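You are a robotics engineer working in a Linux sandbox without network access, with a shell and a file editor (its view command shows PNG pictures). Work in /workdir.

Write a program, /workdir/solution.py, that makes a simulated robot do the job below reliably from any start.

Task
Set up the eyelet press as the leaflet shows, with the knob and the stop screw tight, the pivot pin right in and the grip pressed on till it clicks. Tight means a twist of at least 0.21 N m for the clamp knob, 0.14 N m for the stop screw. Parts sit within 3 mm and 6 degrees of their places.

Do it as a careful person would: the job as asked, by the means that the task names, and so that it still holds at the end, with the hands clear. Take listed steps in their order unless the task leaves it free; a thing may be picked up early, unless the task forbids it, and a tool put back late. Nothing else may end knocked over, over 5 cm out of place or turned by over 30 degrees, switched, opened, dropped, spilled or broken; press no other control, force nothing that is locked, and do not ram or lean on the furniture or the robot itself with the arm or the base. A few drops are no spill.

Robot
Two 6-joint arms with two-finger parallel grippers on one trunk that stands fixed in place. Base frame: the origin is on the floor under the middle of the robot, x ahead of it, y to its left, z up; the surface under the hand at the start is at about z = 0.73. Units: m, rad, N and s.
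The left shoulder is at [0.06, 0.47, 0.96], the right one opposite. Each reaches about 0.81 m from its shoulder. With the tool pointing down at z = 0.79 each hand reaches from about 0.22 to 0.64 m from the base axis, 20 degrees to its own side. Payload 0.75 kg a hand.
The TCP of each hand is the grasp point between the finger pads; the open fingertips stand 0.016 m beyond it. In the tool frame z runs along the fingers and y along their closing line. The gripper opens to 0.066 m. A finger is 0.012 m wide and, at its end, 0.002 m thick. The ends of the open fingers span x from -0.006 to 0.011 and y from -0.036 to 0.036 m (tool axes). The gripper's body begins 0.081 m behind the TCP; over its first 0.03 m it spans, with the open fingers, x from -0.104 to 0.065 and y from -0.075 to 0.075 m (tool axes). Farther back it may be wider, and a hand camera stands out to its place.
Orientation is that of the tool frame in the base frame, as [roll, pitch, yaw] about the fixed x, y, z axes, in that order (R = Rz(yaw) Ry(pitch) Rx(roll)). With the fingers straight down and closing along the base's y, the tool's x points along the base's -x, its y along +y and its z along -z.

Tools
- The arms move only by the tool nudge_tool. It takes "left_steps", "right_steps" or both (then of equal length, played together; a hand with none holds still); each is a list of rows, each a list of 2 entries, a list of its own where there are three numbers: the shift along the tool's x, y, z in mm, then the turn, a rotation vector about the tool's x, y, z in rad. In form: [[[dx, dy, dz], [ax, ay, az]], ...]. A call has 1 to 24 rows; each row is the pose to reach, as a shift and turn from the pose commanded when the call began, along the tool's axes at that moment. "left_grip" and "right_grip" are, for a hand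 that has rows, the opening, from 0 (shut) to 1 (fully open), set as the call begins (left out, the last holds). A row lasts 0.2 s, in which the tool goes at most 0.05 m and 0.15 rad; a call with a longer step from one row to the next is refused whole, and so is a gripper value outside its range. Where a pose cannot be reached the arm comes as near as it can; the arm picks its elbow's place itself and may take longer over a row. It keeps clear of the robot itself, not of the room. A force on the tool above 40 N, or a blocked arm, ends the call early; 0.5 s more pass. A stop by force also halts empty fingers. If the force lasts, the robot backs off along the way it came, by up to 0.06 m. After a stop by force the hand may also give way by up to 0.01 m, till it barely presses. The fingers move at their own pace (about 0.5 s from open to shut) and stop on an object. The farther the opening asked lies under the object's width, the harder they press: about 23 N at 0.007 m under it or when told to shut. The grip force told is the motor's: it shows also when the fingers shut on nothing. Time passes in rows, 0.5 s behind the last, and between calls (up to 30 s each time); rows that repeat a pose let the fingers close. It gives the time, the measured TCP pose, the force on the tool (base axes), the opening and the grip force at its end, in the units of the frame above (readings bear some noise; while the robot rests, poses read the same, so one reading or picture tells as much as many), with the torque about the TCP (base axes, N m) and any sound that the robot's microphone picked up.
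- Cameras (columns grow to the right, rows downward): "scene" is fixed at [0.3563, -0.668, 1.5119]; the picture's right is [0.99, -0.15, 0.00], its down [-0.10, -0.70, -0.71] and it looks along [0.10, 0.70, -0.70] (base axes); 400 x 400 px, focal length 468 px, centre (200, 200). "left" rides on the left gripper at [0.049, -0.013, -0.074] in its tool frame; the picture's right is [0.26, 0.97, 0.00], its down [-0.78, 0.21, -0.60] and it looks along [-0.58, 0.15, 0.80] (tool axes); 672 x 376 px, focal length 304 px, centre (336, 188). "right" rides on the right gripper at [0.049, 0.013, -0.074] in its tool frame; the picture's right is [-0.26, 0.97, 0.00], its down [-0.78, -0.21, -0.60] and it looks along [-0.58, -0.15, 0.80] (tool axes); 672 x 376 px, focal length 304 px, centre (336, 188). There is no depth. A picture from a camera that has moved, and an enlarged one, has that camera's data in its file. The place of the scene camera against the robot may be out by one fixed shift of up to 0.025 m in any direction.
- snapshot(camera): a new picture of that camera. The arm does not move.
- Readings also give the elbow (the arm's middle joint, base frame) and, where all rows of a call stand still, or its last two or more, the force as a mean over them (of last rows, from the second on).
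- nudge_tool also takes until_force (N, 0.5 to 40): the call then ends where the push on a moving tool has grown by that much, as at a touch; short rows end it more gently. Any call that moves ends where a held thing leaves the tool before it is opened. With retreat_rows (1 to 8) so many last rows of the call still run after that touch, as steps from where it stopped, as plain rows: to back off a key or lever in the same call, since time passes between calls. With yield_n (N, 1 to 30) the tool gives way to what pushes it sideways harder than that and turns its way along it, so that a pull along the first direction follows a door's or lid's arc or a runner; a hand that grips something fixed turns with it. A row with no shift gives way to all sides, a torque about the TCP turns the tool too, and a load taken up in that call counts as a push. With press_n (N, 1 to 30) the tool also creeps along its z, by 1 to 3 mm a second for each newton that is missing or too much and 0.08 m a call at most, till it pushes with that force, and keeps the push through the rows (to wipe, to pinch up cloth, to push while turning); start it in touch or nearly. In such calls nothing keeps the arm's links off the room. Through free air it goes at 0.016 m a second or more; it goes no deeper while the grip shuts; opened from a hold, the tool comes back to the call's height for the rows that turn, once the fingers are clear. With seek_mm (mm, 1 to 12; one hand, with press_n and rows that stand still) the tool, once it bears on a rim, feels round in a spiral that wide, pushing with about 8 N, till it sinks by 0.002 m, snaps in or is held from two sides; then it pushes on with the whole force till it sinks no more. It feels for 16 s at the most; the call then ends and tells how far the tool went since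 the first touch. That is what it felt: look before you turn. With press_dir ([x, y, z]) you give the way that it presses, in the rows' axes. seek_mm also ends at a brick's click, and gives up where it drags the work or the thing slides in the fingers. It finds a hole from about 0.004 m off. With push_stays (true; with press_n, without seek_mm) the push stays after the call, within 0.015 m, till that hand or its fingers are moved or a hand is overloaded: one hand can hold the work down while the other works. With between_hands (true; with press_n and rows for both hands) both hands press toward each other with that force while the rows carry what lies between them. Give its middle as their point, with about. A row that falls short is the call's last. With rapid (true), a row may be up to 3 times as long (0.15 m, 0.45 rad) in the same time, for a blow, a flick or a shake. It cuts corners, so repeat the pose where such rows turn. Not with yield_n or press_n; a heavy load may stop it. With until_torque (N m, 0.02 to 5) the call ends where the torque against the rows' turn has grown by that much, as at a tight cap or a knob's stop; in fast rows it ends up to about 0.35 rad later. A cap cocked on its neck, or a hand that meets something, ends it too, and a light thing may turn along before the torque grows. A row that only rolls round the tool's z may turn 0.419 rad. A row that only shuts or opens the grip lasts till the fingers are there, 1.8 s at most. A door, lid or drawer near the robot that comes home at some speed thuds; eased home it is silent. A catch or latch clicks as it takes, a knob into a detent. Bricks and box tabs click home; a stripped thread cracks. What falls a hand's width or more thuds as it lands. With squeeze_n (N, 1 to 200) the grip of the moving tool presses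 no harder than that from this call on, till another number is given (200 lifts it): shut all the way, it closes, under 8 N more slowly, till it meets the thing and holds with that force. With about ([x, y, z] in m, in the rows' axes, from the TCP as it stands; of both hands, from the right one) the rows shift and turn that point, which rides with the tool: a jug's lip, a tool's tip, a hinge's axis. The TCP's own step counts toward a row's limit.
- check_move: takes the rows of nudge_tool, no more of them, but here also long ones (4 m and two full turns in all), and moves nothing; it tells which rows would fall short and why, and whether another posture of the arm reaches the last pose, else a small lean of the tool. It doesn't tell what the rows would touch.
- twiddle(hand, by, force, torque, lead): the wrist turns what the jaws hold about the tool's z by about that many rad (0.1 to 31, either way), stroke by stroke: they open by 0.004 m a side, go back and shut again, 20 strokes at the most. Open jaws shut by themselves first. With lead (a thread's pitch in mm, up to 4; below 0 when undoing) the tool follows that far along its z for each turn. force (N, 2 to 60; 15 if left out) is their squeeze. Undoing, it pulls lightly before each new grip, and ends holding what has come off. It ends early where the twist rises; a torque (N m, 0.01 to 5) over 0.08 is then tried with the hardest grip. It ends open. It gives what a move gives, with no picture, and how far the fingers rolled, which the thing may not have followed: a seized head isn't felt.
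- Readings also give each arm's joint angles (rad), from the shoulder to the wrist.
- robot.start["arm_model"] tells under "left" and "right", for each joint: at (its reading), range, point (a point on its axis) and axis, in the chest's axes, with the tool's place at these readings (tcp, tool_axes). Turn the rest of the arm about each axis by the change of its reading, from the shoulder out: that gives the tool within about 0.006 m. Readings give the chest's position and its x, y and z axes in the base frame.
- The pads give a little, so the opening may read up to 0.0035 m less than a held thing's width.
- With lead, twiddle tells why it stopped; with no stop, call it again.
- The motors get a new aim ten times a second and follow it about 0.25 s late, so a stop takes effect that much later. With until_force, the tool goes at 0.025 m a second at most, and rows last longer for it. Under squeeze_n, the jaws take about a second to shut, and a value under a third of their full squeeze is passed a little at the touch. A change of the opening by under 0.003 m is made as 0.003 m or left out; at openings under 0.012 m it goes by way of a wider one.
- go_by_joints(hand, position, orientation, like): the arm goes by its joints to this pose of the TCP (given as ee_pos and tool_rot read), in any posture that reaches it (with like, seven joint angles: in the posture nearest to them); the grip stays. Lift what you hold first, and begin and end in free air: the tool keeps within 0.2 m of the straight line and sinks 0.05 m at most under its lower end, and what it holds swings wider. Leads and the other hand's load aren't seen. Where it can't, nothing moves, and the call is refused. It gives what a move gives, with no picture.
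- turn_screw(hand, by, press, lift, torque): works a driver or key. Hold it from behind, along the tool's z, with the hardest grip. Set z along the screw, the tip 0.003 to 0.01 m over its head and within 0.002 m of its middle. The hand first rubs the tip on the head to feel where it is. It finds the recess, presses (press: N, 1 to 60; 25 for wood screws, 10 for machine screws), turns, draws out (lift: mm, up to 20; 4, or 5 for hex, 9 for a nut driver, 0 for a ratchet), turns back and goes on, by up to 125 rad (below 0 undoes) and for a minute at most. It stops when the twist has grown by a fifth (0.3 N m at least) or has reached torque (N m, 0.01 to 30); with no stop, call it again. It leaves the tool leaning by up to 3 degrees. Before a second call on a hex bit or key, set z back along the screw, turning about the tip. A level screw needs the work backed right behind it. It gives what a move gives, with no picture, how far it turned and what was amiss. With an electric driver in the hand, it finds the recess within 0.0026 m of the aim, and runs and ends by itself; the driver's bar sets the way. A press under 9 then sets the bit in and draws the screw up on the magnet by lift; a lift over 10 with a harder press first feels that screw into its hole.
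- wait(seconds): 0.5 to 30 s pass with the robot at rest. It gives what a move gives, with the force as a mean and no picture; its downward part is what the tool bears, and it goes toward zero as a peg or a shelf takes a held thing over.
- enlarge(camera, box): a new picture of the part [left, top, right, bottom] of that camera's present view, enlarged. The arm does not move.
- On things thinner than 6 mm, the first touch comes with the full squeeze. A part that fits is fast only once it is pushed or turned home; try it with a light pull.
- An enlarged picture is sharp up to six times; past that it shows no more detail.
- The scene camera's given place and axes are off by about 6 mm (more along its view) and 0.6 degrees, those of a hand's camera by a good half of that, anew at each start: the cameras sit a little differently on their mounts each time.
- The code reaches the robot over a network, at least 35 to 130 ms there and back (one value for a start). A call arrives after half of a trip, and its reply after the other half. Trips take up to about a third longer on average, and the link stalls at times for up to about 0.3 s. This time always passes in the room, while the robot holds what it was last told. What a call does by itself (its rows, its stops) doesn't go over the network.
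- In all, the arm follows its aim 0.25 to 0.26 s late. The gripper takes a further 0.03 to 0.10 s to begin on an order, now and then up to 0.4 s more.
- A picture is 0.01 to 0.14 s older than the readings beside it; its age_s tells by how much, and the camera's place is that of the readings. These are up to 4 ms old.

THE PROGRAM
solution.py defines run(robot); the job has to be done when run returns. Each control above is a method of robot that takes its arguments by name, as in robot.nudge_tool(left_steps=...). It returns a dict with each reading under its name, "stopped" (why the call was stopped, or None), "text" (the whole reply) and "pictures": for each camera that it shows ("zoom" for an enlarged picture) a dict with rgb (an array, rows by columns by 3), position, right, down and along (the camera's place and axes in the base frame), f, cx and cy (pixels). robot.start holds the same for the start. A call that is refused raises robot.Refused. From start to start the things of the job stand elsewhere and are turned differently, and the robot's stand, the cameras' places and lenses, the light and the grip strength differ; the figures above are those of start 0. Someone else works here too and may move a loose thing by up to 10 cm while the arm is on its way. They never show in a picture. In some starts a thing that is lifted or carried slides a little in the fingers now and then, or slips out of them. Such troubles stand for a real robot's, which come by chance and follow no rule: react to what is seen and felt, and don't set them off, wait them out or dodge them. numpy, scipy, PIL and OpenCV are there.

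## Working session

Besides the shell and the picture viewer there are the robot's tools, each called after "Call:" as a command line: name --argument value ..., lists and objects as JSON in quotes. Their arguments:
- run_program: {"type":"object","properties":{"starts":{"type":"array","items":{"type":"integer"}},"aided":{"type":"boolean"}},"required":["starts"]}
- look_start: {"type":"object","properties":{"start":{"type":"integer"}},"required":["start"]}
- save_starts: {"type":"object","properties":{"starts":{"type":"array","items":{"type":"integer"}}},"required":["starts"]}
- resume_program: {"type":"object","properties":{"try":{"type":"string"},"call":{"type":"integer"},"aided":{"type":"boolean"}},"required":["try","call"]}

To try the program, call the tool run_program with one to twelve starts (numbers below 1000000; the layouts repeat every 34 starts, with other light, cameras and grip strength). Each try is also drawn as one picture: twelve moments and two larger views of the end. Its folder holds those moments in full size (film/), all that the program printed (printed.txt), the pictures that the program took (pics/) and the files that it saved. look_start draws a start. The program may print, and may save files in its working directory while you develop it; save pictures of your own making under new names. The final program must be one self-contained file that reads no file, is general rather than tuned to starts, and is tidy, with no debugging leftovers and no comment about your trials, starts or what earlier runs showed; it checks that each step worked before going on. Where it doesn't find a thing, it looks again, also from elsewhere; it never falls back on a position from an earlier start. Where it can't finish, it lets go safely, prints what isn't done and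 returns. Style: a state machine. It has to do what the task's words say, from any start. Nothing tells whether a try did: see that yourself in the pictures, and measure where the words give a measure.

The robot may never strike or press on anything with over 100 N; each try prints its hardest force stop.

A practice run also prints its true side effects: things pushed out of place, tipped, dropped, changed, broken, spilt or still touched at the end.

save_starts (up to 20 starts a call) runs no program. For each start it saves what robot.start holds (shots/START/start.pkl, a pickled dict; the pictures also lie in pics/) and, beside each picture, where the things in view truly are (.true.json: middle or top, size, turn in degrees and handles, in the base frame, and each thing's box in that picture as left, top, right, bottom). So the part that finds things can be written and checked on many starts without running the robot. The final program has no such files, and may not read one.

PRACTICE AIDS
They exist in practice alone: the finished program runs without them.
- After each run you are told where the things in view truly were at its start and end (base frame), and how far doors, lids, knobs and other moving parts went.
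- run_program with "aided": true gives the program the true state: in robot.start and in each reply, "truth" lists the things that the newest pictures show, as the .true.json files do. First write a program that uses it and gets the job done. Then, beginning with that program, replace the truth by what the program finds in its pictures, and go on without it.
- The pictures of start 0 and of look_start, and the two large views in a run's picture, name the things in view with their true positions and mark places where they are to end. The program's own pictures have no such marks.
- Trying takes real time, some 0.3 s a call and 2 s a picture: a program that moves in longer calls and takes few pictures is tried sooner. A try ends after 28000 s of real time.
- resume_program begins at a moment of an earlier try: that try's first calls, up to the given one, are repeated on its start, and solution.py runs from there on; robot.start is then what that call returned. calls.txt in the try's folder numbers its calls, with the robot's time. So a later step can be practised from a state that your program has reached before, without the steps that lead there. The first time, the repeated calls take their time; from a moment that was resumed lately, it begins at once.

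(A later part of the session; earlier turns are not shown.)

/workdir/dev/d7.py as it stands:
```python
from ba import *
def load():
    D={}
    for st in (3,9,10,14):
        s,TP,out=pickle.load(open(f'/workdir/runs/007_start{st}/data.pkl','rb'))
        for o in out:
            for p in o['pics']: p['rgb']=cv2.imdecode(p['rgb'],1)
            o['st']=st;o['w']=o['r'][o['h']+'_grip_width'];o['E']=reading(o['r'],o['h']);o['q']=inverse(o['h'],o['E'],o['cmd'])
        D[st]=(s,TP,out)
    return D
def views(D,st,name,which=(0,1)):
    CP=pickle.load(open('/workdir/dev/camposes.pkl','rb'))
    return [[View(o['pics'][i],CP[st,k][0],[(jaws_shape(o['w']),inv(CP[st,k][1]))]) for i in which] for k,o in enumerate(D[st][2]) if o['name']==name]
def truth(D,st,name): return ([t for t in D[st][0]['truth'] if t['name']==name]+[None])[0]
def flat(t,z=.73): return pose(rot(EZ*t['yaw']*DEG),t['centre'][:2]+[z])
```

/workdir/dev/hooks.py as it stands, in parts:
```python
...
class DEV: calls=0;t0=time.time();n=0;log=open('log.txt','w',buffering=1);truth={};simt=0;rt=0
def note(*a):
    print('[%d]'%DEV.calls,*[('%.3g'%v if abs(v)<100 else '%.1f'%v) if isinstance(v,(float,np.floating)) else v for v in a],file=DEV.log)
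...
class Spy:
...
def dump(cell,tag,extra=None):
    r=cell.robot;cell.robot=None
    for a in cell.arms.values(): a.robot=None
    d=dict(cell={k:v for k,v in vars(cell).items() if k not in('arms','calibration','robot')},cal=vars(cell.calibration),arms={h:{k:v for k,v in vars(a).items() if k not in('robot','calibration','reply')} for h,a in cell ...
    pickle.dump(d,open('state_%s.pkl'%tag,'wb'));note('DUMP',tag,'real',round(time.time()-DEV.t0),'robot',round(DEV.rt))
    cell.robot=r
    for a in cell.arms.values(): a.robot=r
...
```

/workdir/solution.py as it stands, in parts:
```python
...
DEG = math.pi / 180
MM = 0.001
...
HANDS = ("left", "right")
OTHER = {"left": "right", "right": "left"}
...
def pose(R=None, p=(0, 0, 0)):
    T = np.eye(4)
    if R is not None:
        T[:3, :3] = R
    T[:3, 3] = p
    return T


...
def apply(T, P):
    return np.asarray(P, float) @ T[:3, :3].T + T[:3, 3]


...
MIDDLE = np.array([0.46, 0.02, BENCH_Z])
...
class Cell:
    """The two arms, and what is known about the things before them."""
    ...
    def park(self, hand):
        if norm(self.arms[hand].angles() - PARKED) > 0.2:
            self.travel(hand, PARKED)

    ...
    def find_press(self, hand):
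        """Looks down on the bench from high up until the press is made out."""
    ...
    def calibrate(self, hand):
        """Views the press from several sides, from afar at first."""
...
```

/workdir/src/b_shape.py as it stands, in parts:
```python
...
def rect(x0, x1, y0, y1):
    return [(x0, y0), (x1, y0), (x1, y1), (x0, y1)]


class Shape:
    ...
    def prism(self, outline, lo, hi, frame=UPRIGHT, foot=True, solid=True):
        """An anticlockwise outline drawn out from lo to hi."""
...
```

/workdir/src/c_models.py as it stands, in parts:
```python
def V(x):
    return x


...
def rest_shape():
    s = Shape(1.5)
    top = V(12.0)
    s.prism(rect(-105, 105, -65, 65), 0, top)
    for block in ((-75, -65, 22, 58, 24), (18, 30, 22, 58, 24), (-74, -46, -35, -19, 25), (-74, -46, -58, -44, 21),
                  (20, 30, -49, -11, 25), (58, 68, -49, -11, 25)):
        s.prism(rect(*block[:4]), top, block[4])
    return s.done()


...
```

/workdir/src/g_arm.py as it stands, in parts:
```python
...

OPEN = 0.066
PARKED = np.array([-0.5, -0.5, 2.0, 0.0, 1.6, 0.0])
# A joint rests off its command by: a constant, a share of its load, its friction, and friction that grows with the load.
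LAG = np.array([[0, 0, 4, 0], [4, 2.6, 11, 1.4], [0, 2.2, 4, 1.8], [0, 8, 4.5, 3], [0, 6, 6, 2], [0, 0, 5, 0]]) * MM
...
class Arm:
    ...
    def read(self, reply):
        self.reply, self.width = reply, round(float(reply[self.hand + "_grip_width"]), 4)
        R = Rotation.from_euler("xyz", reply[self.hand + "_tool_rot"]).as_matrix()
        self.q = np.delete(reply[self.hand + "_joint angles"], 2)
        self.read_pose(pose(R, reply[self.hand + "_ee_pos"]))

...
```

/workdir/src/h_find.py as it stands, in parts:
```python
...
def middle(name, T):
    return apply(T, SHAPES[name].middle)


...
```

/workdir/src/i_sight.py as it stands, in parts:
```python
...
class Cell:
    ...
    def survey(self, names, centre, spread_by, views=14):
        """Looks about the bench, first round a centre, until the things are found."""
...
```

View /workdir/start0/pics/000_scene.png

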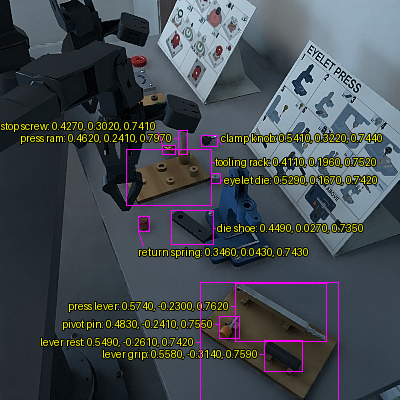

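```bash
cd /workdir && ls pics | head -50; ls shots; cat dev/f6.py dev/ba.py dev/d10.py dev/mont.py dev/lay.py; python dev/lay.py | head -60; cat shots/0/pics/000_scene.true.json | head -c 3000
```

```text
all.png
m.png
0
1
10
11
12
13
14
15
16
17
18
19
2
3
4
5
6
7
8
9
from d7 import *
D=load()
N={'die':'eyelet die','knob':'clamp knob','screw':'stop screw','spring':'return spring','ram':'press ram','pin':'pivot pin','grip':'lever grip','lever':'press lever','shoe':'die shoe','rack':'tooling rack','rest':'lever rest'}
def cands(k,st):
    t=truth(D,st,N[k]);S=SHAPES[k];c=np.array(t['centre'])
    if k in('rack','rest'): return [flat(t)]
    if k=='shoe': Rs=[rot(EZ*(t['yaw']+a)*DEG) for a in(90,-90)]
    elif k in('lever','grip','pin'):
        y=truth(D,st,'lever rest')['yaw']+(-90 if k=='pin' else 0);Rs=[rot(EZ*y*DEG)@np.array([[0,0,1.],[0,-1,0],[1,0,0]])]
    elif t['tilt']<20: Rs=[np.eye(3)]
    else: Rs=[rot(EZ*a*DEG)@rot(EY*90*DEG) for a in range(0,360,20)]
    if k=='spring': Rs=[R@rot(EZ*a*45*DEG) for R in Rs[:9] for a in np.arange(0,8,.5)]
    return [pose(R,c-R@S.middle) for R in Rs]
def groups(k):
    G=[];S=SHAPES[k]
    for st in D:
        if truth(D,st,N[k]) is None: continue
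        vs=views(D,st,N[k])
        if not vs: continue
        oth=[(SHAPES['rack'],flat(truth(D,st,'tooling rack')))] if k=='ram' else []
        f=max((fit_edges(S,T,[v[0] for v in vs],(spread([.003,.003,.001],[.01,.01,.15]) if k!='spring' else spread(.003,[.1,.1,1],T[:3,:3])),oth,widths=(8,5,3,2,1.5),most=200) for T in cands(k,st)),key=lambda f:f.support)
        for v in vs:
            g=fit_edges(S,f.T,v,spread(.0012,.01),oth,widths=(5,3,2,1))
            G.append(dict(views=v,T=g.T,anchor=f.T,prior=spread(.0008,[.008,.008,.3 if k=='spring' else .008],f.T[:3,:3]),others=oth,need=.15,st=st))
    return G
if __name__=='__main__':
  ims=[]
  for k in sys.argv[2:]:
    G=groups(k);p=Par(k+'_shape')
    if len(p.x): adjust(p,G,8,sig=3,widths=(5,3,1.5))
    if sys.argv[1]=='s':p.save()
    S=p.shape()
    for g in [G[int(i)] for i in np.linspace(0,len(G)-1,4)]:
        big=S.radius>.04;v=g['views'][0 if big else 1];uv,z=v.project(apply(g['T'],S.middle));sc=300/(2.1*S.radius*v.f/z)
        im=draw(v,[(S,g['T'])],sc,others=g['others']);ims.append(cv2.getRectSubPix(im,(300,300),tuple(uv*sc)))
  mont(ims,'pics/m.png',4)
# bundle adjustment of V(...) numbers in one shape function
import re,util
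from util import *
PATH='/workdir/src/c_models.py'
class Par:
    def __init__(s,fn):
        s.fn=fn;src=open(PATH).read();a=src.index('def '+fn+'(');b=src.index('\n\n\n',a)
        s.body=src[a:b];s.x=np.array([float(v) for v in re.findall(r'V\((-?[\d.]+)\)',s.body)]);s.x0=s.x.copy()
    def text(s,x,fmt='%.6f'):
        it=iter(x);return re.sub(r'V\((-?[\d.]+)\)',lambda m:'V('+(lambda v:(fmt if abs(v)>.5 or fmt=='%.6f' else '%.4f')%v)(next(it))+')',s.body)
    def shape(s,x=None):
        g=dict(vars(util));exec(s.text(s.x if x is None else x),g);return g[s.fn]()
    def save(s):
        src=open(PATH).read();assert s.body in src;new=s.text(s.x,'%.2f');open(PATH,'w').write(src.replace(s.body,new));s.body=new
def adjust(par,groups,iters=5,sig=1.5,widths=(3,2,1.2),wrap=None,sigs=None):
    """groups: dicts views,T,prior,anchor,others"""
    for it in range(iters):
        S=par.shape();n=len(par.x);dP=[]
        for k in range(n):
            P=par.shape(par.x+1e-3*np.eye(n)[k]).P
            if P.shape!=S.P.shape: P=2*S.P-par.shape(par.x-1e-3*np.eye(n)[k]).P
            dP.append((P-S.P)/1e-3)
        dP=np.array(dP);sg=np.ones(n)*sig if sigs is None else sigs
        H=np.diag(1/sg**2);b=(par.x0-par.x)/sg**2;sup=[];rms=[]
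        for g in groups:
            Sg,dg=(S,dP) if wrap is None else wrap(S,dP,g)
            f=fit_edges(Sg,g['T'],g['views'],g['prior'],g.get('others',()),widths,g.get('anchor'))
            g['T']=f.T;g['fit']=f
            if f.support<g.get('need',0.25): continue
            sup.append(f.support);Js=[];o=[];w=[]
            for view,i,off,wt,J in f.matches:
                Js.append(np.c_[J,np.einsum('nk,pnk->np',J[:,:3]@f.T[:3,:3],dg[:,i])]);o.append(off);w.append(wt)
            J=np.vstack(Js);o=np.concatenate(o);w=np.concatenate(w)/max(1,f.count/80)/widths[-1]**2
            rms.append(np.sqrt((w*o*o).sum()/w.sum()))
            A=J.T@(J*w[:,None]);c=J.T@(o*w);A[:6,:6]+=g['prior']
            if g.get('anchor') is not None: c[:6]+=g['prior']@np.concatenate(gap(f.T,g['anchor']))
            K=A[6:,:6]@np.linalg.inv(A[:6,:6]);H+=A[6:,6:]-K@A[:6,6:];b+=c[6:]-K@c[:6]
        par.x=par.x+np.linalg.solve(H,b)*1.3
        if it in(0,iters-1): print(par.fn,it,len(sup),'support %.3f rms %.2f'%(np.mean(sup),np.mean(rms)))
    print(' '.join('%.1f>%.2f'%(a,b) for a,b in zip(par.x0,par.x)))
def jaws_wrap(S,dP,g):
    util.FINGER=S
    return util.jaws_shape(g['w']),np.concatenate([dP,dP*[1,-1,1]],1)
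from ba import *
def load(path):
    out,cal,tr=pickle.load(open(path+'/data.pkl','rb'))
    for o in out:
        o['rgb']=cv2.imdecode(o['rgb'],1);o['v']=View(o,o['T'],[(jaws_shape(o['w']),inv(cal['mount'][o['h']]))])
    return out,cal,tr
import sys
from PIL import Image
import numpy as np
def mont(files,out,cols=3,scale=1.0,gain=1.0):
    ims=[Image.open(f).convert('RGB') if isinstance(f,str) else Image.fromarray(f) for f in files]
    w=int(max(i.width for i in ims)*scale);h=int(max(i.height for i in ims)*scale)
    rows=(len(ims)+cols-1)//cols
    W=Image.new('RGB',(w*cols,h*rows))
    for k,i in enumerate(ims):
        i=i.resize((int(i.width*scale),int(i.height*scale)),Image.LANCZOS)
        if gain!=1: i=Image.fromarray((255*(np.asarray(i)/255.)**(1/gain)).astype(np.uint8))
        W.paste(i,(k%cols*w,k//cols*h))
    W.save(out)
if __name__=='__main__':
    out,cols,scale,gain=sys.argv[1],int(sys.argv[2]),float(sys.argv[3]),float(sys.argv[4])
    mont(sys.argv[5:],out,cols,scale,gain)
import json,pickle,numpy as np
T={}
for i in range(20):
    d={}
    for c in ('scene','left','right'):
        for t in json.load(open(f'shots/{i}/pics/000_{c}.true.json'))['things']:
            d[t['name']]=t
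    T[i]=d
names=sorted({n for d in T.values() for n in d})
for n in names:
    print(n, {tuple(d[n]['size']) for d in T.values() if n in d})
    if n in('press lever','pivot pin','lever grip','press ram'): continue
    print('  '+' | '.join(f"{i}:{d[n]['centre'][0]*1000:.0f},{d[n]['centre'][1]*1000:.0f},{d[n]['centre'][2]*1000:.0f} y{d[n]['yaw']:.0f} t{d[n]['tilt']}" for i,d in T.items() if n in d))
for i in range(20):
    s=pickle.load(open(f'shots/{i}/start.pkl','rb'))
    p=s['pictures']
    print(i,s['chest position'],s['arm_model']['left']['point'][1],p['scene']['position'],p['scene']['f'],p['left']['f'],p['right']['f'],T[i].get('lever rest',{}).get('foot_top_z'))
brake ring {(0.035, 0.036, 0.004)}
  5:242,484,751 y-57 t0
clamp knob {(0.028, 0.028, 0.039)}
  0:541,322,744 y20 t90 | 1:439,298,744 y-92 t90 | 2:624,227,744 y103 t90 | 3:501,147,744 y-78 t90 | 4:532,163,744 y72 t90 | 5:444,174,744 y97 t90 | 6:631,183,744 y-84 t90 | 7:496,22,744 y151 t90 | 8:466,166,744 y113 t90 | 9:356,179,744 y-144 t90 | 10:424,315,744 y55 t90 | 11:533,328,744 y-93 t90 | 12:615,76,744 y-67 t90 | 13:476,268,744 y6 t90 | 14:452,97,744 y5 t90 | 15:437,433,744 y37 t92 | 16:484,314,744 y178 t90 | 17:426,317,744 y51 t90 | 18:457,246,744 y-54 t90 | 19:456,-25,744 y-171 t90
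die shoe {(0.03, 0.106, 0.01)}
  0:449,27,735 y37 t0 | 1:272,179,735 y-92 t0 | 2:395,303,735 y63 t0 | 3:293,47,735 y74 t0 | 4:389,113,735 y68 t0 | 5:321,23,735 y86 t0 | 6:403,-24,735 y147 t0 | 7:576,-252,735 y41 t0 | 8:341,-140,735 y31 t0 | 9:238,10,735 y156 t0 | 10:314,106,735 y19 t0 | 11:540,193,735 y-179 t0 | 12:366,250,735 y102 t0 | 13:375,177,735 y56 t0 | 14:557,176,735 y-2 t0 | 15:499,147,735 y-52 t0 | 16:262,138,735 y-110 t0 | 17:242,116,735 y52 t0 | 18:298,113,735 y-150 t0 | 19:505,-129,735 y-143 t0
eyelet die {(0.022, 0.022, 0.024)}
  0:529,167,742 y111 t0 | 1:334,280,742 y22 t0 | 2:383,-19,742 y-58 t0 | 3:379,384,742 y-167 t0 | 4:439,98,752 y-125 t0 | 5:242,147,742 y111 t0 | 6:435,-24,742 y-4 t156 | 7:306,-28,742 y50 t0 | 8:367,142,742 y-7 t0 | 9:466,291,742 y-6 t0 | 11:374,316,754 y103 t0 | 12:637,32,742 y-174 t0 | 13:334,284,742 y-132 t0 | 14:269,252,754 y91 t0 | 15:391,290,742 y137 t0 | 16:489,120,742 y151 t0 | 17:419,479,742 y-79 t0 | 18:566,295,742 y-76 t0
eyelet press leaflet {(0.42, 0.193, 0.265)}
  10:607,394,863 y-54 t0 | 11:713,87,863 y-79 t0 | 13:680,94,863 y-90 t0 | 17:663,163,863 y-87 t0 | 18:651,-32,863 y-82 t0
lever grip {(0.022, 0.022, 0.064)}
lever rest {(0.21, 0.13, 0.025)}
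  0:549,-261,742 y-46 t0 | 1:527,-98,742 y-47 t0 | 2:497,-216,742 y-64 t0 | 3:293,-154,742 y-91 t0 | 4:443,-190,742 y-99 t0 | 5:502,-128,742 y-28 t0 | 6:539,-310,742 y-110 t0 | 7:329,-301,742 y-82 t0 | 9:391,-254,742 y-86 t0 | 10:411,-66,742 y-39 t0 | 11:415,-72,742 y-86 t0 | 13:435,-110,742 y-85 t0 | 14:328,-246,742 y-105 t0 | 15:337,-82,742 y-65 t0 | 16:472,-116,742 y-75 t0 | 17:411,-75,742 y-101 t0 | 18:356,-117,742 y-66 t0 | 19:463,-373,742 y-52 t0
pivot pin {(0.018, 0.018, 0.047)}
press lever {(0.016, 0.012, 0.183)}
press ram {(0.026, 0.026, 0.11)}
return spring {(0.021, 0.022, 0.026)}
  0:346,43,743 y83 t0 | 1:369,29,743 y145 t0 | 2:363,175,743 y-22 t0 | 3:451,213,740 y-2 t90 | 4:323,257,740 y151 t90 | 5:531,280,743 y86 t0 | 6:390,187,755 y-123 t0 | 7:322,165,743 y-26 t0 | 8:271,296,743 y-27 t0 | 9:336,-70,757 y-78 t0 | 10:383,87,740 y-170 t90 | 11:245,222,743 y-47 t0 | 12:550,238,743 y-116 t0 | 13:296,148,743 y-63 t0 | 14:512,153,743 y-41 t0 | 15:363,343,743 y173 t0 | 16:279,376,740 y98 t90 | 17:240,51,743 y-115 t0 | 18:307,372,743 y60 t0 | 19:236,123,743 y154 t0
rewind button {(0.019, 0.02, 0.009)}
  2:425,488,747 y-79 t0 | 19:293,355,747 y-83 t0
small parts board {(0.11, 0.12, 0.022)}
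  5:205,489,741 y-57 t0
stop screw {(0.022, 0.022, 0.033)}
  0:427,302,741 y154 t90 | 1:398,261,741 y-12 t90 | 2:509,218,753 y-23 t90 | 3:420,174,741 y53 t90 | 4:369,244,738 y-5 t70 | 5:311,239,753 y-109 t90 | 6:579,50,741 y91 t90 | 7:476,220,753 y-14 t90 | 8:417,395,746 y93 t180 | 9:333,86,741 y-108 t90 | 10:333,271,741 y-144 t90 | 11:393,234,741 y-29 t90 | 12:437,73,753 y-68 t90 | 13:442,310,741 y103 t90 | 14:393,134,741 y58 t90 | 15:308,280,741 y-25 t90 | 16:366,413,753 y-170 t90 | 17:291,256,741 y36 t90 | 18:400,209,741 y77 t90 | 19:408,-12,741 y87 t90
tooling rack {(0.108, 0.19, 0.044)}
  0:411,196,752 y-72 t0 | 1:313,364,752 y-82 t0 | 2:496,207,752 y-79 t0 | 3:497,290,752 y-92 t0 | 4:428,323,752 y-95 t0 | 5:344,236,752 y-56 t0 | 6:422,229,752 y-82 t0 | 7:487,166,752 y-56 t0 | 8:430,310,752 y-90 t0 | 9:291,241,752 y-76 t0 | 10:204,389,752 y-64 t0 | 11:293,342,752 y-73 t0 | 12:421,66,752 y-42 t0 | 13:423,428,752 y-93 t0 | 14:363,262,752 y-60 t0 | 15:335,452,752 y-88 t0 | 17:279,405,752 y-72 t0 | 18:436,327,752 y-92 t0 | 19:386,83,752 y-119 t0
0 [-0.0001, 0.0002, 0.9599] [0.06, 0.47, 0.0] [ 0.3563 -0.668   1.5119] 467.5 304.1 304.1 [0.73, 0.755]
1 [-0.0002, -0.0, 0.9599] [0.06, 0.47, 0.0] [-0.1     0.9492  1.6095] 549.5 304.1 304.1 [0.73, 0.755]
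2 [-0.0001, -0.0001, 0.9601] [0.06, 0.47, 0.0] [ 0.2663 -0.5271  1.519 ] 483.6 304.1 304.1 [0.73, 0.755]
3 [0.0001, 0.0001, 0.9599] [0.06, 0.47, 0.0] [0.4193 0.7964 1.4149] 391.5 304.1 304.1 [0.73, 0.755]
4 [0.0001, 0.0, 0.9599] [0.06, 0.47, 0.0] [0.2699 0.7143 1.4265] 380.9 304.1 304.1 [0.73, 0.755]
5 [-0.0, 0.0001, 0.96] [0.06, 0.47, 0.0] [ 0.639  -0.8648  1.7376] 547.4 304.1 304.1 [0.73, 0.755]
6 [0.0001, 0.0, 0.9601] [0.06, 0.47, 0.0] [ 0.2562 -0.5969  1.6083] 417.1 304.1 304.1 [0.73, 0.755]
7 [0.0, 0.0, 0.9599] [0.06, 0.47, 0.0] [ 0.1528 -0.6538  1.4888] 409.0 304.1 304.1 [0.73, 0.755]
8 [-0.0002, 0.0001, 0.9599] [0.06, 0.47, 0.0] [0.1073 0.6101 1.5646] 418.7 304.1 304.1 None
9 [-0.0, 0.0001, 0.96] [0.06, 0.47, 0.0] [-0.2319 -0.5236  1.3834] 473.6 304.1 304.1 [0.73, 0.755]
10 [-0.0, 0.0, 0.9601] [0.06, 0.47, 0.0] [-0.392   0.2784  1.3345] 413.3 304.1 304.1 [0.73, 0.755]
11 [0.0, 0.0002, 0.9601] [0.06, 0.47, 0.0] [-0.0144 -0.941   2.1021] 549.5 304.1 304.1 [0.73, 0.755]
12 [0.0, -0.0001, 0.9599] [0.06, 0.47, 0.0] [ 0.3947 -0.7027  1.5636] 474.2 304.1 304.1 None
13 [-0.0001, -0.0001, 0.9598] [0.06, 0.47, 0.0] [ 0.1622 -0.5701  1.365 ] 472.5 304.1 304.1 [0.73, 0.755]
14 [0.0001, -0.0001, 0.96] [0.06, 0.47, 0.0] [ 0.1252 -0.1137  1.7212] 444.9 304.1 304.1 [0.73, 0.755]
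15 [0.0001, 0.0, 0.96] [0.06, 0.47, 0.0] [-0.2412  0.5528  1.4045] 402.5 304.1 304.1 [0.73, 0.755]
16 [-0.0, 0.0, 0.9598] [0.06, 0.47, 0.0] [0.1972 0.8164 1.4191] 405.2 304.1 304.1 [0.73, 0.755]
17 [-0.0, 0.0001, 0.9601] [0.06, 0.47, 0.0] [-0.1698 -0.4292  1.4009] 462.2 304.1 304.1 [0.73, 0.755]
18 [-0.0, -0.0003, 0.96] [0.06, 0.47, 0.0] [-0.1812 -0.9689  2.0348] 549.5 304.1 304.1 [0.73, 0.755]
19 [0.0, -0.0, 0.96] [0.06, 0.47, 0.0] [-0.0619  0.1606  1.6239] 395.4 304.1 304.1 [0.73, 0.755]
{"time_s": 0.0, "things": [{"name": "die shoe", "centre": [0.449, 0.027, 0.735], "size": [0.03, 0.106, 0.01], "yaw": 37.0, "tilt": 0, "foot_top_z": [0.73, 0.74], "box": [171, 210, 213, 244]}, {"name": "eyelet die", "centre": [0.529, 0.167, 0.742], "size": [0.022, 0.022, 0.024], "yaw": 111.0, "tilt": 0, "foot_top_z": [0.73, 0.753], "box": [211, 173, 220, 183]}, {"name": "return spring", "centre": [0.346, 0.043, 0.743], "size": [0.021, 0.022, 0.026], "yaw": 83.0, "tilt": 0, "foot_top_z": [0.73, 0.756], "box": [138, 216, 149, 231]}, {"name": "press ram", "centre": [0.462, 0.241, 0.797], "size": [0.026, 0.026, 0.11], "yaw": -72.0, "tilt": 0, "foot_top_z": [0.742, 0.852], "box": [178, 130, 187, 154]}, {"name": "press lever", "centre": [0.574, -0.23, 0.762], "size": [0.016, 0.012, 0.183], "yaw": -171.0, "tilt": 90, "foot_top_z": [0.754, 0.77], "box": [235, 283, 326, 341]}, {"name": "pivot pin", "centre": [0.483, -0.241, 0.755], "size": [0.018, 0.018, 0.047], "yaw": -46.0, "tilt": 90, "foot_top_z": [0.746, 0.764], "box": [219, 316, 239, 338]}, {"name": "clamp knob", "centre": [0.541, 0.322, 0.744], "size": [0.028, 0.028, 0.039], "yaw": 20.0, "tilt": 90, "foot_top_z": [0.73, 0.758], "box": [201, 135, 217, 146]}, {"name": "stop screw", "centre": [0.427, 0.302, 0.741], "size": [0.022, 0.022, 0.033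], "yaw": 154.0, "tilt": 90, "foot_top_z": [0.73, 0.752], "box": [162, 145, 175, 154]}, {"name": "lever grip", "centre": [0.558, -0.314, 0.759], "size": [0.022, 0.022, 0.064], "yaw": -46.0, "tilt": 89, "foot_top_z": [0.748, 0.771], "box": [264, 340, 302, 371]}, {"name": "tooling rack", "centre": [0.411, 0.196, 0.752], "size": [0.108, 0.19, 0.044], "yaw": -72.0, "tilt": 0, "foot_top_z": [0.73, 0.774], "box": [126, 149, 211, 205]}, {"name": "lever rest", "centre": [0.549, -0.261, 0.742], "size": [0.21, 0.13, 0.025], "yaw": -46.0, "tilt": 0, "foot_top_z": [0.73, 0.755], "box": [200, 282, 338, 400]}]}
```

```bash
cd /workdir && python - <<'E'
import re
p='src/c_models.py';s=open(p).read()
a=s.index("    for block in ((-75, -65, 22, 58, 24)");b=s.index("        s.prism(rect(*block[:4]), top, block[4])")
s=s[:a]+"""    for block in ((V(-75.0), V(-65.0), V(26.0), V(54.0), 24), (V(20.0), V(30.0), V(26.0), V(54.0), 24),
                  (V(-72.0), V(-48.0), V(-34.0), V(-20.0), V(24.0)), (V(-72.0), V(-48.0), V(-57.0), V(-46.0), V(18.0)),
                  (V(21.0), V(29.0), V(-46.0), V(-14.0), V(24.0)), (V(58.0), V(66.0), V(-46.0), V(-14.0), V(24.0))):
"""+s[b:]
open(p,'w').write(s)
E
cat dev/d7.py; cat dev/v15.py; cd dev && cd .. && PYTHONPATH=dev timeout 500 python dev/f6.py n rest
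```

```text
from ba import *
def load():
    D={}
    for st in (3,9,10,14):
        s,TP,out=pickle.load(open(f'/workdir/runs/007_start{st}/data.pkl','rb'))
        for o in out:
            for p in o['pics']: p['rgb']=cv2.imdecode(p['rgb'],1)
            o['st']=st;o['w']=o['r'][o['h']+'_grip_width'];o['E']=reading(o['r'],o['h']);o['q']=inverse(o['h'],o['E'],o['cmd'])
        D[st]=(s,TP,out)
    return D
def views(D,st,name,which=(0,1)):
    CP=pickle.load(open('/workdir/dev/camposes.pkl','rb'))
    return [[View(o['pics'][i],CP[st,k][0],[(jaws_shape(o['w']),inv(CP[st,k][1]))]) for i in which] for k,o in enumerate(D[st][2]) if o['name']==name]
def truth(D,st,name): return ([t for t in D[st][0]['truth'] if t['name']==name]+[None])[0]
def flat(t,z=.73): return pose(rot(EZ*t['yaw']*DEG),t['centre'][:2]+[z])
from f6 import *
G=groups('rest');c=[]
for st,T in {g['st']:g['anchor'] for g in G}.items():
  for n in ('press lever','lever rest','pivot pin','lever grip'):
    for vv in views(D,st,n): c.append((len(vv[0].samples(SHAPES['rest'],T,most=5000)),vv[0],T))
c.sort(key=lambda x:-x[0])
mont([draw(v,[(SHAPES['rest'],fit_edges(SHAPES['rest'],T,[v],spread(.002,.01)).T)],1.6)[:420,200:860] for _,v,T in c[:4]],'pics/m.png',2)Traceback (most recent call last):
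  File "/workdir/dev/f6.py", line 1, in <module>
    from d7 import *
  File "/workdir/dev/d7.py", line 1, in <module>
    from ba import *
  File "/workdir/dev/ba.py", line 2, in <module>
    import re,util
  File "/workdir/dev/util.py", line 2, in <module>
    import pickle,sys,glob,os,time,numpy as np,cv2
ModuleNotFoundError: No module named 'cv2'
```

```bash
cd /workdir && echo $PYTHONPATH; timeout 500 python dev/f6.py s rest; rm -f pics/m*.png; python dev/v15.py
```

```text
rest_shape 0 16 support 0.494 rms 0.78
rest_shape 7 16 support 0.509 rms 0.73
12.0>11.58 -75.0>-75.20 -65.0>-65.31 26.0>26.22 54.0>53.84 20.0>19.73 30.0>29.97 26.0>26.17 54.0>54.56 -72.0>-72.08 -48.0>-48.14 -34.0>-33.98 -20.0>-20.25 24.0>24.84 -72.0>-72.22 -48.0>-48.03 -57.0>-56.95 -46.0>-45.79 18.0>17.49 21.0>21.19 29.0>29.27 -46.0>-46.10 -14.0>-14.01 24.0>22.08 58.0>57.91 66.0>66.95 -46.0>-45.86 -14.0>-14.22 24.0>23.38
```

View /workdir/pics/m.png

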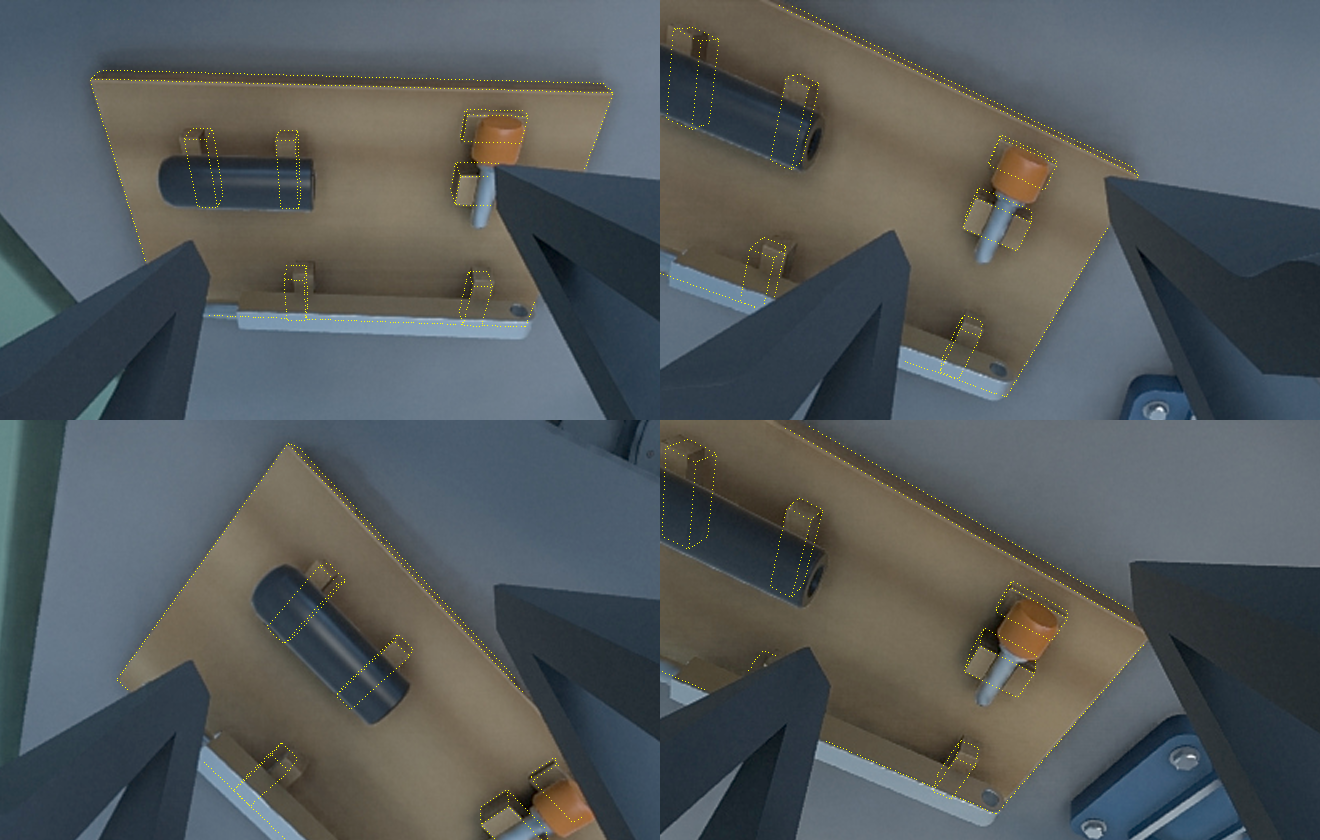

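```bash
cd /workdir && python - <<'E'
p='src/g_arm.py';s=open(p).read()
s=s.replace("OPEN = 0.066\n","OPEN = 0.066\nPINCH = np.array([0.002, 0, 0.008])\n")
open(p,'w').write(s)
E
cat > dev/t7.py <<'E'
TN={'die':'eyelet die','knob':'clamp knob','screw':'stop screw','spring':'return spring','ram':'press ram','pin':'pivot pin','grip':'lever grip','lever':'press lever','shoe':'die shoe','rack':'tooling rack','rest':'lever rest'}
def run(robot):
    robot=Spy(robot);c=Cell(robot)
    for h in HANDS:
        c.park(OTHER[h]);c.find_press(h);c.things={'clutter':pose(None,MIDDLE),'backdrop':c.calibration.press};c.calibrate(h)
    dump(c,'cal',DEV.truth)
    miss=c.survey(list(RESTS),apply(c.calibration.press,(-.05,.08,0)),.22)
    note('MISSING',miss)
    for n,T in c.things.items():
        if n in TN and TN[n] in DEV.truth: note('ERR',n,(middle(n,T)-DEV.truth[TN[n]]['centre'])/MM,math.acos(np.clip(T[2,2],-1,1))/DEG,DEV.truth[TN[n]]['tilt'])
    dump(c,'sur',DEV.truth)
E
cat > mk.sh <<'E'
#!/bin/bash
cd /workdir && cat src/*.py dev/hooks.py dev/$1.py > solution.py && python -m py_compile solution.py && python -m pyflakes solution.py 2>/dev/null | grep -v "imported but" | head
E
chmod +x mk.sh; ./mk.sh t7
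```

```text
(no output)
```

Call:
run_program --starts '[0,4,6,9]' --aided true

```text
start 0: the program ran to its end; ended at 193 s after 112 calls; force stops 0; side effects: none; picture: runs/012_start0/film.png
truly, at the start (base frame, m): die shoe middle [0.449, 0.027, 0.735], turned 37.0 degrees; eyelet die middle [0.529, 0.167, 0.742], turned 111.0 degrees; return spring middle [0.346, 0.043, 0.743], turned 83.0 degrees; press ram middle [0.462, 0.241, 0.797], turned -72.0 degrees; press lever middle [0.574, -0.23, 0.762], turned -171.0 degrees; pivot pin middle [0.483, -0.241, 0.755], turned -46.0 degrees; clamp knob middle [0.541, 0.322, 0.744], turned 20.0 degrees; stop screw middle [0.427, 0.302, 0.741], turned 154.0 degrees; lever grip middle [0.558, -0.314, 0.759], turned -46.0 degrees; tooling rack middle [0.411, 0.196, 0.752], turned -72.0 degrees; lever rest middle [0.549, -0.261, 0.742], turned -46.0 degrees
truly, at the end (base frame, m): die shoe middle [0.449, 0.027, 0.735], turned 37.0 degrees; eyelet die middle [0.529, 0.167, 0.742], turned 111.0 degrees; return spring middle [0.346, 0.043, 0.743], turned 83.0 degrees; press ram middle [0.462, 0.241, 0.797], turned -72.0 degrees; press lever middle [0.574, -0.23, 0.762], turned -171.0 degrees; pivot pin middle [0.483, -0.241, 0.755], turned -46.0 degrees; clamp knob middle [0.541, 0.322, 0.744], turned 20.0 degrees; stop screw middle [0.427, 0.302, 0.741], turned 154.0 degrees; lever grip middle [0.558, -0.314, 0.759], turned -46.0 degrees; tooling rack middle [0.411, 0.196, 0.752], turned -72.0 degrees; eyelet press leaflet middle [0.777, 0.124, 0.863], turned -77.0 degrees; brake ring middle [0.425, 0.49, 0.751], turned -76.0 degrees; rewind button middle [0.369, 0.477, 0.747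], turned -76.0 degrees

start 4: the program ran to its end; ended at 167 s after 85 calls; force stops 0; side effects: none; picture: runs/012_start4/film.png
truly, at the start (base frame, m): die shoe middle [0.389, 0.113, 0.735], turned 68.0 degrees; eyelet die middle [0.439, 0.098, 0.752], turned -125.0 degrees; return spring middle [0.323, 0.257, 0.74], turned 151.0 degrees; press ram middle [0.493, 0.346, 0.797], turned -95.0 degrees; press lever middle [0.483, -0.192, 0.762], turned 136.0 degrees; pivot pin middle [0.42, -0.126, 0.755], turned -99.0 degrees; clamp knob middle [0.532, 0.163, 0.744], turned 72.0 degrees; stop screw middle [0.369, 0.244, 0.738], turned -5.0 degrees; lever grip middle [0.406, -0.23, 0.759], turned -100.0 degrees; lever rest middle [0.443, -0.19, 0.742], turned -99.0 degrees; tooling rack middle [0.428, 0.323, 0.752], turned -95.0 degrees
truly, at the end (base frame, m): die shoe middle [0.389, 0.113, 0.735], turned 68.0 degrees; eyelet die middle [0.439, 0.098, 0.752], turned -125.0 degrees; return spring middle [0.323, 0.257, 0.74], turned 151.0 degrees; press ram middle [0.493, 0.346, 0.797], turned -95.0 degrees; press lever middle [0.483, -0.192, 0.762], turned 136.0 degrees; pivot pin middle [0.42, -0.126, 0.755], turned -99.0 degrees; clamp knob middle [0.532, 0.163, 0.744], turned 72.0 degrees; stop screw middle [0.369, 0.244, 0.738], turned -5.0 degrees; tooling rack middle [0.428, 0.323, 0.752], turned -95.0 degrees; board cover middle [0.39, -0.543, 0.743], turned -8.0 degrees; eyelet press leaflet middle [0.8, -0.02, 0.863], turned -99.0 degrees; lever rest middle [0.443, -0.19, 0.742], turned -99.0 degrees

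start 6: the program ran to its end; ended at 162 s after 93 calls; force stops 0; side effects: none; picture: runs/012_start6/film.png
truly, at the start (base frame, m): die shoe middle [0.403, -0.024, 0.735], turned 147.0 degrees; eyelet die middle [0.435, -0.024, 0.742], turned -4.0 degrees; return spring middle [0.39, 0.187, 0.755], turned -123.0 degrees; press ram middle [0.479, 0.265, 0.797], turned -82.0 degrees; press lever middle [0.578, -0.32, 0.762], turned 125.0 degrees; pivot pin middle [0.528, -0.242, 0.755], turned -110.0 degrees; clamp knob middle [0.631, 0.183, 0.744], turned -84.0 degrees; stop screw middle [0.579, 0.05, 0.741], turned 91.0 degrees; lever grip middle [0.495, -0.342, 0.759], turned -111.0 degrees; tooling rack middle [0.422, 0.229, 0.752], turned -82.0 degrees; lever rest middle [0.539, -0.31, 0.742], turned -110.0 degrees
truly, at the end (base frame, m): die shoe middle [0.403, -0.024, 0.735], turned 147.0 degrees; eyelet die middle [0.435, -0.024, 0.742], turned -4.0 degrees; return spring middle [0.39, 0.187, 0.755], turned -123.0 degrees; press ram middle [0.479, 0.265, 0.797], turned -82.0 degrees; press lever middle [0.578, -0.32, 0.762], turned 125.0 degrees; pivot pin middle [0.528, -0.242, 0.755], turned -110.0 degrees; clamp knob middle [0.631, 0.183, 0.744], turned -84.0 degrees; stop screw middle [0.579, 0.05, 0.741], turned 91.0 degrees; lever grip middle [0.495, -0.342, 0.759], turned -111.0 degrees; tooling rack middle [0.422, 0.229, 0.752], turned -82.0 degrees; brake ring middle [0.559, 0.466, 0.751], turned -94.0 degrees; board cover middle [0.433, -0.653, 0.743], turned -4.0 degrees; small parts board middle [0.533, 0.493, 0.741], turned -94.0 degrees; button spring middle [0.505, 0.523, 0.745], turned -94.0 degrees

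start 9: the program ran to its end; ended at 216 s after 133 calls; force stops 0; side effects: none; picture: runs/012_start9/film.png
truly, at the start (base frame, m): die shoe middle [0.238, 0.01, 0.735], turned 156.0 degrees; eyelet die middle [0.466, 0.291, 0.742], turned -6.0 degrees; return spring middle [0.336, -0.07, 0.757], turned -78.0 degrees; press ram middle [0.345, 0.283, 0.797], turned -76.0 degrees; press lever middle [0.431, -0.247, 0.762], turned 149.0 degrees; pivot pin middle [0.353, -0.197, 0.755], turned -86.0 degrees; clamp knob middle [0.356, 0.179, 0.744], turned -144.0 degrees; stop screw middle [0.333, 0.086, 0.741], turned -108.0 degrees; lever grip middle [0.364, -0.301, 0.759], turned -86.0 degrees; lever rest middle [0.391, -0.254, 0.742], turned -86.0 degrees; tooling rack middle [0.291, 0.241, 0.752], turned -76.0 degrees
truly, at the end (base frame, m): die shoe middle [0.238, 0.01, 0.735], turned 156.0 degrees; eyelet die middle [0.466, 0.291, 0.742], turned -6.0 degrees; return spring middle [0.336, -0.07, 0.757], turned -78.0 degrees; press ram middle [0.345, 0.283, 0.797], turned -76.0 degrees; press lever middle [0.431, -0.247, 0.762], turned 149.0 degrees; clamp knob middle [0.356, 0.179, 0.744], turned -144.0 degrees; stop screw middle [0.333, 0.086, 0.741], turned -108.0 degrees; lever grip middle [0.364, -0.301, 0.759], turned -86.0 degrees; rewind button middle [0.32, 0.481, 0.747], turned -89.0 degrees; button spring middle [0.319, 0.534, 0.745], turned -89.0 degrees; tooling rack middle [0.291, 0.241, 0.752], turned -76.0 degrees; small parts board middle [0.349, 0.507, 0.741], turned -89.0 degrees; board cover middle [0.357, -0.643, 0.743], turned 1.0 degrees; brake ring middle [0.378, 0.483, 0.751], turned -89.0 degrees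; spring drum middle [0.377, 0.536, 0.746], turned -89.0 degrees
```

```bash
cd /workdir && for s in 0 4 6 9; do echo == $s; grep -E "ERR|MISSING|DUMP" runs/012_start$s/log.txt | cut -d' ' -f2- | tr '\n' ';'; echo; grep -E "try|record" runs/012_start$s/log.txt | awk '$2=="try"{printf "%s %s %s/%s/%s; ",$1,$3,$4,$5,$6} $2=="record"{printf "<<REC "}'; echo; done
```

```text
== 0
DUMP cal real 71 robot 66;MISSING [];ERR spring [-5.57 -1.58  2.41] 15.6 0;ERR shoe [-4.84  0.34 -0.23] 0 0;ERR pin [-5.42 -3.18 -2.69] 90 90;ERR lever [-3.55 -0.42 11.86] 83.7 90;ERR die [-5.03  0.17 -0.42] 0 0;ERR rest [-5.65  3.63  3.46] 2.77 0;ERR grip [-5.49  3.8   4.47] 90 89;ERR rack [-3.69 -0.75 -0.71] 0 0;ERR ram [-3.59 -0.15 -0.03] 0 0;ERR screw [-3.67 -0.41 -0.43] 90 90;ERR knob [-5.7  -0.95 -0.38] 90 90;DUMP sur real 157 robot 138;
[47] rack 0.708/151/0.995; [47] rack 0.485/483/0.755; [48] spring 0.64/400/0.663; <<REC [49] screw 0.392/275/0.177; [50] shoe 0.74/582/0.976; <<REC [51] knob 0.295/397/0.00816; [52] knob 0.358/376/0.0287; [53] knob 0.359/400/6.91e-05; [54] knob 0.278/362/0.781; [55] pin 0.586/313/0.443; <<REC [56] grip 0.43/376/0.0119; [57] grip 0.54/438/0.0366; [58] grip 0.457/426/0; [59] grip 0.334/450/0.0445; [60] ram 0.35/412/0.897; [61] ram 0.47/213/1; [62] ram 0.539/177/0.291; [63] ram 0.432/200/0.31; [64] ram 0.314/371/1; [65] lever 0.672/368/0.96; <<REC [66] die 0.405/355/0.723; [67] die 0.421/326/0.161; [68] die 0.599/338/0.999; <<REC [73] rack 0.446/481/0.795; [73] rest 0.551/308/0.787; <<REC [74] knob 0.431/228/0.242; [75] grip 0.573/287/0.105; [76] ram 0.415/351/0.394; [77] ram 0.402/375/0.999; [78] ram 0.33/348/0.419; [83] rack 0.75/564/0.988; <<REC [84] screw 0.681/318/0.906; <<REC [85] knob 0.313/318/0.359; [86] knob 0.515/330/0.912; [87] knob 0.334/363/0.453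; [88] knob 0.261/397/0.713; [89] knob 0.218/303/0.527; [90] ram 0.42/171/0.673; [91] ram 0.385/341/1; [92] ram 0.299/404/0.801; [93] ram 0.298/405/0.796; [94] ram 0.436/159/0.681; [100] knob 0.221/398/0.643; [101] knob 0.259/265/0.328; [102] knob 0.389/161/0.272; [103] knob 0.339/283/0.239; [104] knob 0.147/125/0.975; [110] knob 0.259/302/0.965; [111] knob 0.241/393/0.148; [112] knob 0.619/256/0.931; <<REC 
== 4
DUMP cal real 75 robot 69;MISSING [];ERR rack [ -12.73 -464.17   -0.68] 1.71e-06 0;ERR ram [-144.53 -502.26    0.  ] 1.71e-06 0;ERR shoe [-2.25 -2.6   8.95] 14 0;ERR knob [-2.59 -6.3  -0.35] 90 90;ERR lever [ 40.93 537.61  -3.24] 82.6 90;ERR die [  57.57 -253.2   -11.27] 61.5 0;ERR spring [-2.22 -4.14  0.76] 90 90;ERR screw [-2.74 -3.64  0.19] 68.4 70;ERR pin [-6.07 -4.68  1.57] 90 90;ERR grip [ -36.02 -202.85    2.93] 87.8 89;ERR rest [-16.56 517.92   8.38] 4.38 0;DUMP sur real 132 robot 117;
[48] rack 0.537/237/0.852; <<REC [49] shoe 0.394/561/1; [50] shoe 0.695/574/0.992; <<REC [51] knob 0.472/353/0.0436; [52] knob 0.259/328/0.533; [53] knob 0.284/396/0.0955; [54] knob 0.696/399/0.85; <<REC [55] grip 0.361/235/0.55; [56] grip 0.403/392/0.0906; [57] ram 0.563/131/0.174; [58] ram 0.591/126/0.181; [59] ram 0.29/278/0.152; [60] lever 0.581/185/0.999; <<REC [61] die 0.435/208/0.1; [62] die 0.576/177/0.808; <<REC [65] grip 0.389/421/0.0695; [66] grip 0.47/253/0.969; [70] spring 0.768/399/0.718; <<REC [71] screw 0.814/281/0.899; <<REC [72] grip 0.251/460/0.00404; [73] grip 0.476/519/0.996; [77] rest 0.558/218/0.783; [78] pin 0.667/397/0.473; <<REC [79] grip 0.277/537/0.0104; [80] grip 0.743/185/0.595; <<REC [85] rest 0.59/275/0.866; <<REC 
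== 6
DUMP cal real 70 robot 64;MISSING [];ERR shoe [ 5.55 -1.    0.77] 4.09 0;ERR knob [ 6.1  -0.44 -0.42] 90 90;ERR pin [ 6.25 -1.3  -0.35] 90 90;ERR die [ 4.92 -0.88  0.1 ] 155.4 156;ERR rack [67.63 -3.36 10.  ] 6.55 0;ERR ram [ 66.92 -10.21  17.51] 6.55 0;ERR rest [ 4.64 -1.04  0.42] 0 0;ERR lever [ 3.95 -2.82  0.  ] 90 90;ERR grip [ 4.69 -0.55  0.  ] 90 89;ERR spring [ 4.5   0.08 14.41] 9.91 0;ERR screw [ 6.49 -0.1  -0.41] 90 90;DUMP sur real 131 robot 114;
[49] screw 0.545/160/0.312; [50] shoe 0.675/267/0.0141; [51] shoe 0.467/580/0.0154; [52] shoe 0.78/520/0.997; <<REC [53] knob 0.267/355/0.119; [54] knob 0.686/352/0.89; <<REC [55] pin 0.703/331/0.614; <<REC [56] grip 0.489/299/0.0104; [57] grip 0.515/427/0.998; [58] grip 0.266/599/0.405; [59] ram 0.405/240/0.315; [60] ram 0.283/253/0.138; [61] ram 0.375/242/0.31; [62] ram 0.439/241/0.983; [63] ram 0.254/407/0.552; [64] lever 0.718/160/0.287; [65] lever 0.383/244/0.844; [66] lever 0.704/163/0.276; [67] lever 0.588/270/0.976; [68] lever 0.486/473/0.971; [69] die 0.533/267/0.173; [70] die 0.798/292/0.934; <<REC [75] rack 0.455/605/0.831; [75] rack 0.626/264/0.859; <<REC [75] rest 0.569/639/0.775; <<REC [76] spring 0.241/176/0.0521; [77] spring 0.205/28/0.0231; [78] grip 0.358/475/0.83; [79] grip 0.337/536/9.65e-05; [80] ram 0.328/314/0.274; [81] ram 0.341/374/1; [82] ram 0.261/280/0.402; [83] lever 0.384/427/0.998; [86] screw 0.796/156/0.329; [92] spring 0.703/400/0.828; <<REC [93] screw 0.688/327/0.858; <<REC 
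== 9
DUMP cal real 72 robot 67;MISSING [];ERR rack [  86.13 -489.85    5.01] 3.44 0;ERR ram [   1.09 -468.12    1.86] 3.44 0;ERR spring [  2.41 -11.45 -13.97] 1.21e-06 0;ERR screw [ 0.59 -2.25 -0.32] 90 90;ERR shoe [ 1.91  4.36 47.22] 5.33 0;ERR pin [ 0.36 -7.52 -5.39] 93.9 90;ERR die [ 1.63 -3.34 -0.45] 0 0;ERR grip [-4.52 -7.83 -7.91] 85.5 89;ERR lever [227.3   33.75  -6.1 ] 103.9 90;ERR rest [ 0.81 -2.67  0.39] 1.71e-06 0;ERR knob [ 2.25 -0.89 -0.45] 90 90;DUMP sur real 184 robot 160;
[46] rack 0.548/517/0.801; <<REC [47] spring 0.557/243/0.866; <<REC [48] screw 0.799/333/0.914; <<REC [49] shoe 0.36/554/0.267; [50] shoe 0.694/419/0.956; <<REC [51] knob 0.267/321/0.705; [52] knob 0.405/160/0.987; [53] pin 0.569/134/0.508; <<REC [54] grip 0.467/428/0.0065; [55] ram 0.313/361/0.877; [56] lever 0.507/339/0.851; [57] lever 0.528/149/0.272; [58] die 0.369/227/0.374; [59] die 0/0/0.00133; [60] die 0/0/0.656; [61] die 0.23/32/0.962; [62] die 0.213/110/0.833; [66] knob 0.276/357/0.619; [67] knob 0.25/358/0.39; [68] grip 0.246/438/0.793; [69] grip 0.378/432/0.0863; [70] lever 0.43/514/0.153; [71] lever 0.6/502/0.165; [72] lever 0.514/526/0.116; [73] lever 0.503/407/0.997; [74] lever 0.552/498/0.154; [75] die 0.468/374/0.41; [76] die 0.479/326/0.00698; [77] die 0.448/356/0.00258; [78] die 0.666/341/0.996; <<REC [82] rest 0.886/147/0.791; [83] knob 0.166/289/0.306; [84] knob 0.406/53/0.507; [85] knob 0.293/397/0.548; [86] knob 0.264/96/0.799; [87] grip 0.6/297/0.949; <<REC [88] lever 0.434/503/0.416; [89] lever 0.707/317/1; <<REC [91] rest 0.766/236/0.818; <<REC [92] knob 0.332/397/0.619; [93] knob 0.193/281/0.583; [94] knob 0.27/147/0.696; [95] knob 0.286/202/0.215; [96] knob 0.154/159/0.0293; [102] knob 0.272/364/0.223; [103] knob 0.398/177/0.856; [104] knob 0.241/204/0.465; [107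] knob 0.288/361/0.914; [108] knob 0.397/400/0.00287; [113] knob 0.462/365/0.091; [114] knob 0.24/360/0.718; [115] knob 0.627/54/0.0413; [118] knob 0.147/287/0.728; [119] knob 0.195/221/0.124; [122] knob 0.305/211/0.03; [123] knob 0.267/368/0.351; [124] knob 0.272/236/0.00956; [125] knob 0.32/366/0.396; [126] knob 0.0278/59/0.125; [132] knob 0.305/356/0.615; [133] knob 0.667/349/0.906; <<REC 
```

```bash
cd /workdir && rm -f pics/m*.png; ls runs/012_start0/dbg | tr '\n' ' ' | cut -c1-1500; python dev/mont.py pics/m.png 3 0.8 1 runs/012_start0/dbg/*survey* runs/012_start0/dbg/*rack* runs/012_start0/dbg/*rest* runs/012_start4/dbg/*rack* runs/012_start6/dbg/*rack*
```

```text
0006_001_search.jpg 0026_002_search.jpg 0047_003_survey.jpg 0047_004_rack_no.jpg 0047_005_rack_no.jpg 0048_006_spring_yes.jpg 0049_007_screw_no.jpg 0050_008_shoe_yes.jpg 0051_009_knob_no.jpg 0052_010_knob_no.jpg 0053_011_knob_no.jpg 0054_012_knob_no.jpg 0055_013_pin_yes.jpg 0056_014_grip_no.jpg 0057_015_grip_no.jpg 0058_016_grip_no.jpg 0059_017_grip_no.jpg 0060_018_ram_no.jpg 0061_019_ram_no.jpg 0062_020_ram_no.jpg 0063_021_ram_no.jpg 0064_022_ram_no.jpg 0065_023_lever_yes.jpg 0066_024_die_no.jpg 0067_025_die_no.jpg 0068_026_die_yes.jpg 0073_027_survey.jpg 0073_028_rack_no.jpg 0073_029_rest_yes.jpg 0074_030_knob_no.jpg 0075_031_grip_no.jpg 0076_032_ram_no.jpg 0077_033_ram_no.jpg 0078_034_ram_no.jpg 0083_035_survey.jpg 0083_036_rack_yes.jpg 0084_037_screw_yes.jpg 0085_038_knob_no.jpg 0086_039_knob_no.jpg 0087_040_knob_no.jpg 0088_041_knob_no.jpg 0089_042_knob_no.jpg 0090_043_ram_no.jpg 0091_044_ram_no.jpg 0092_045_ram_no.jpg 0093_046_ram_no.jpg 0094_047_ram_no.jpg 0099_048_survey.jpg 0100_049_knob_no.jpg 0101_050_knob_no.jpg 0102_051_knob_no.jpg 0103_052_knob_no.jpg 0104_053_knob_no.jpg 0109_054_survey.jpg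 0110_055_knob_no.jpg 0111_056_knob_no.jpg 0112_057_knob_yes.jpg 
```

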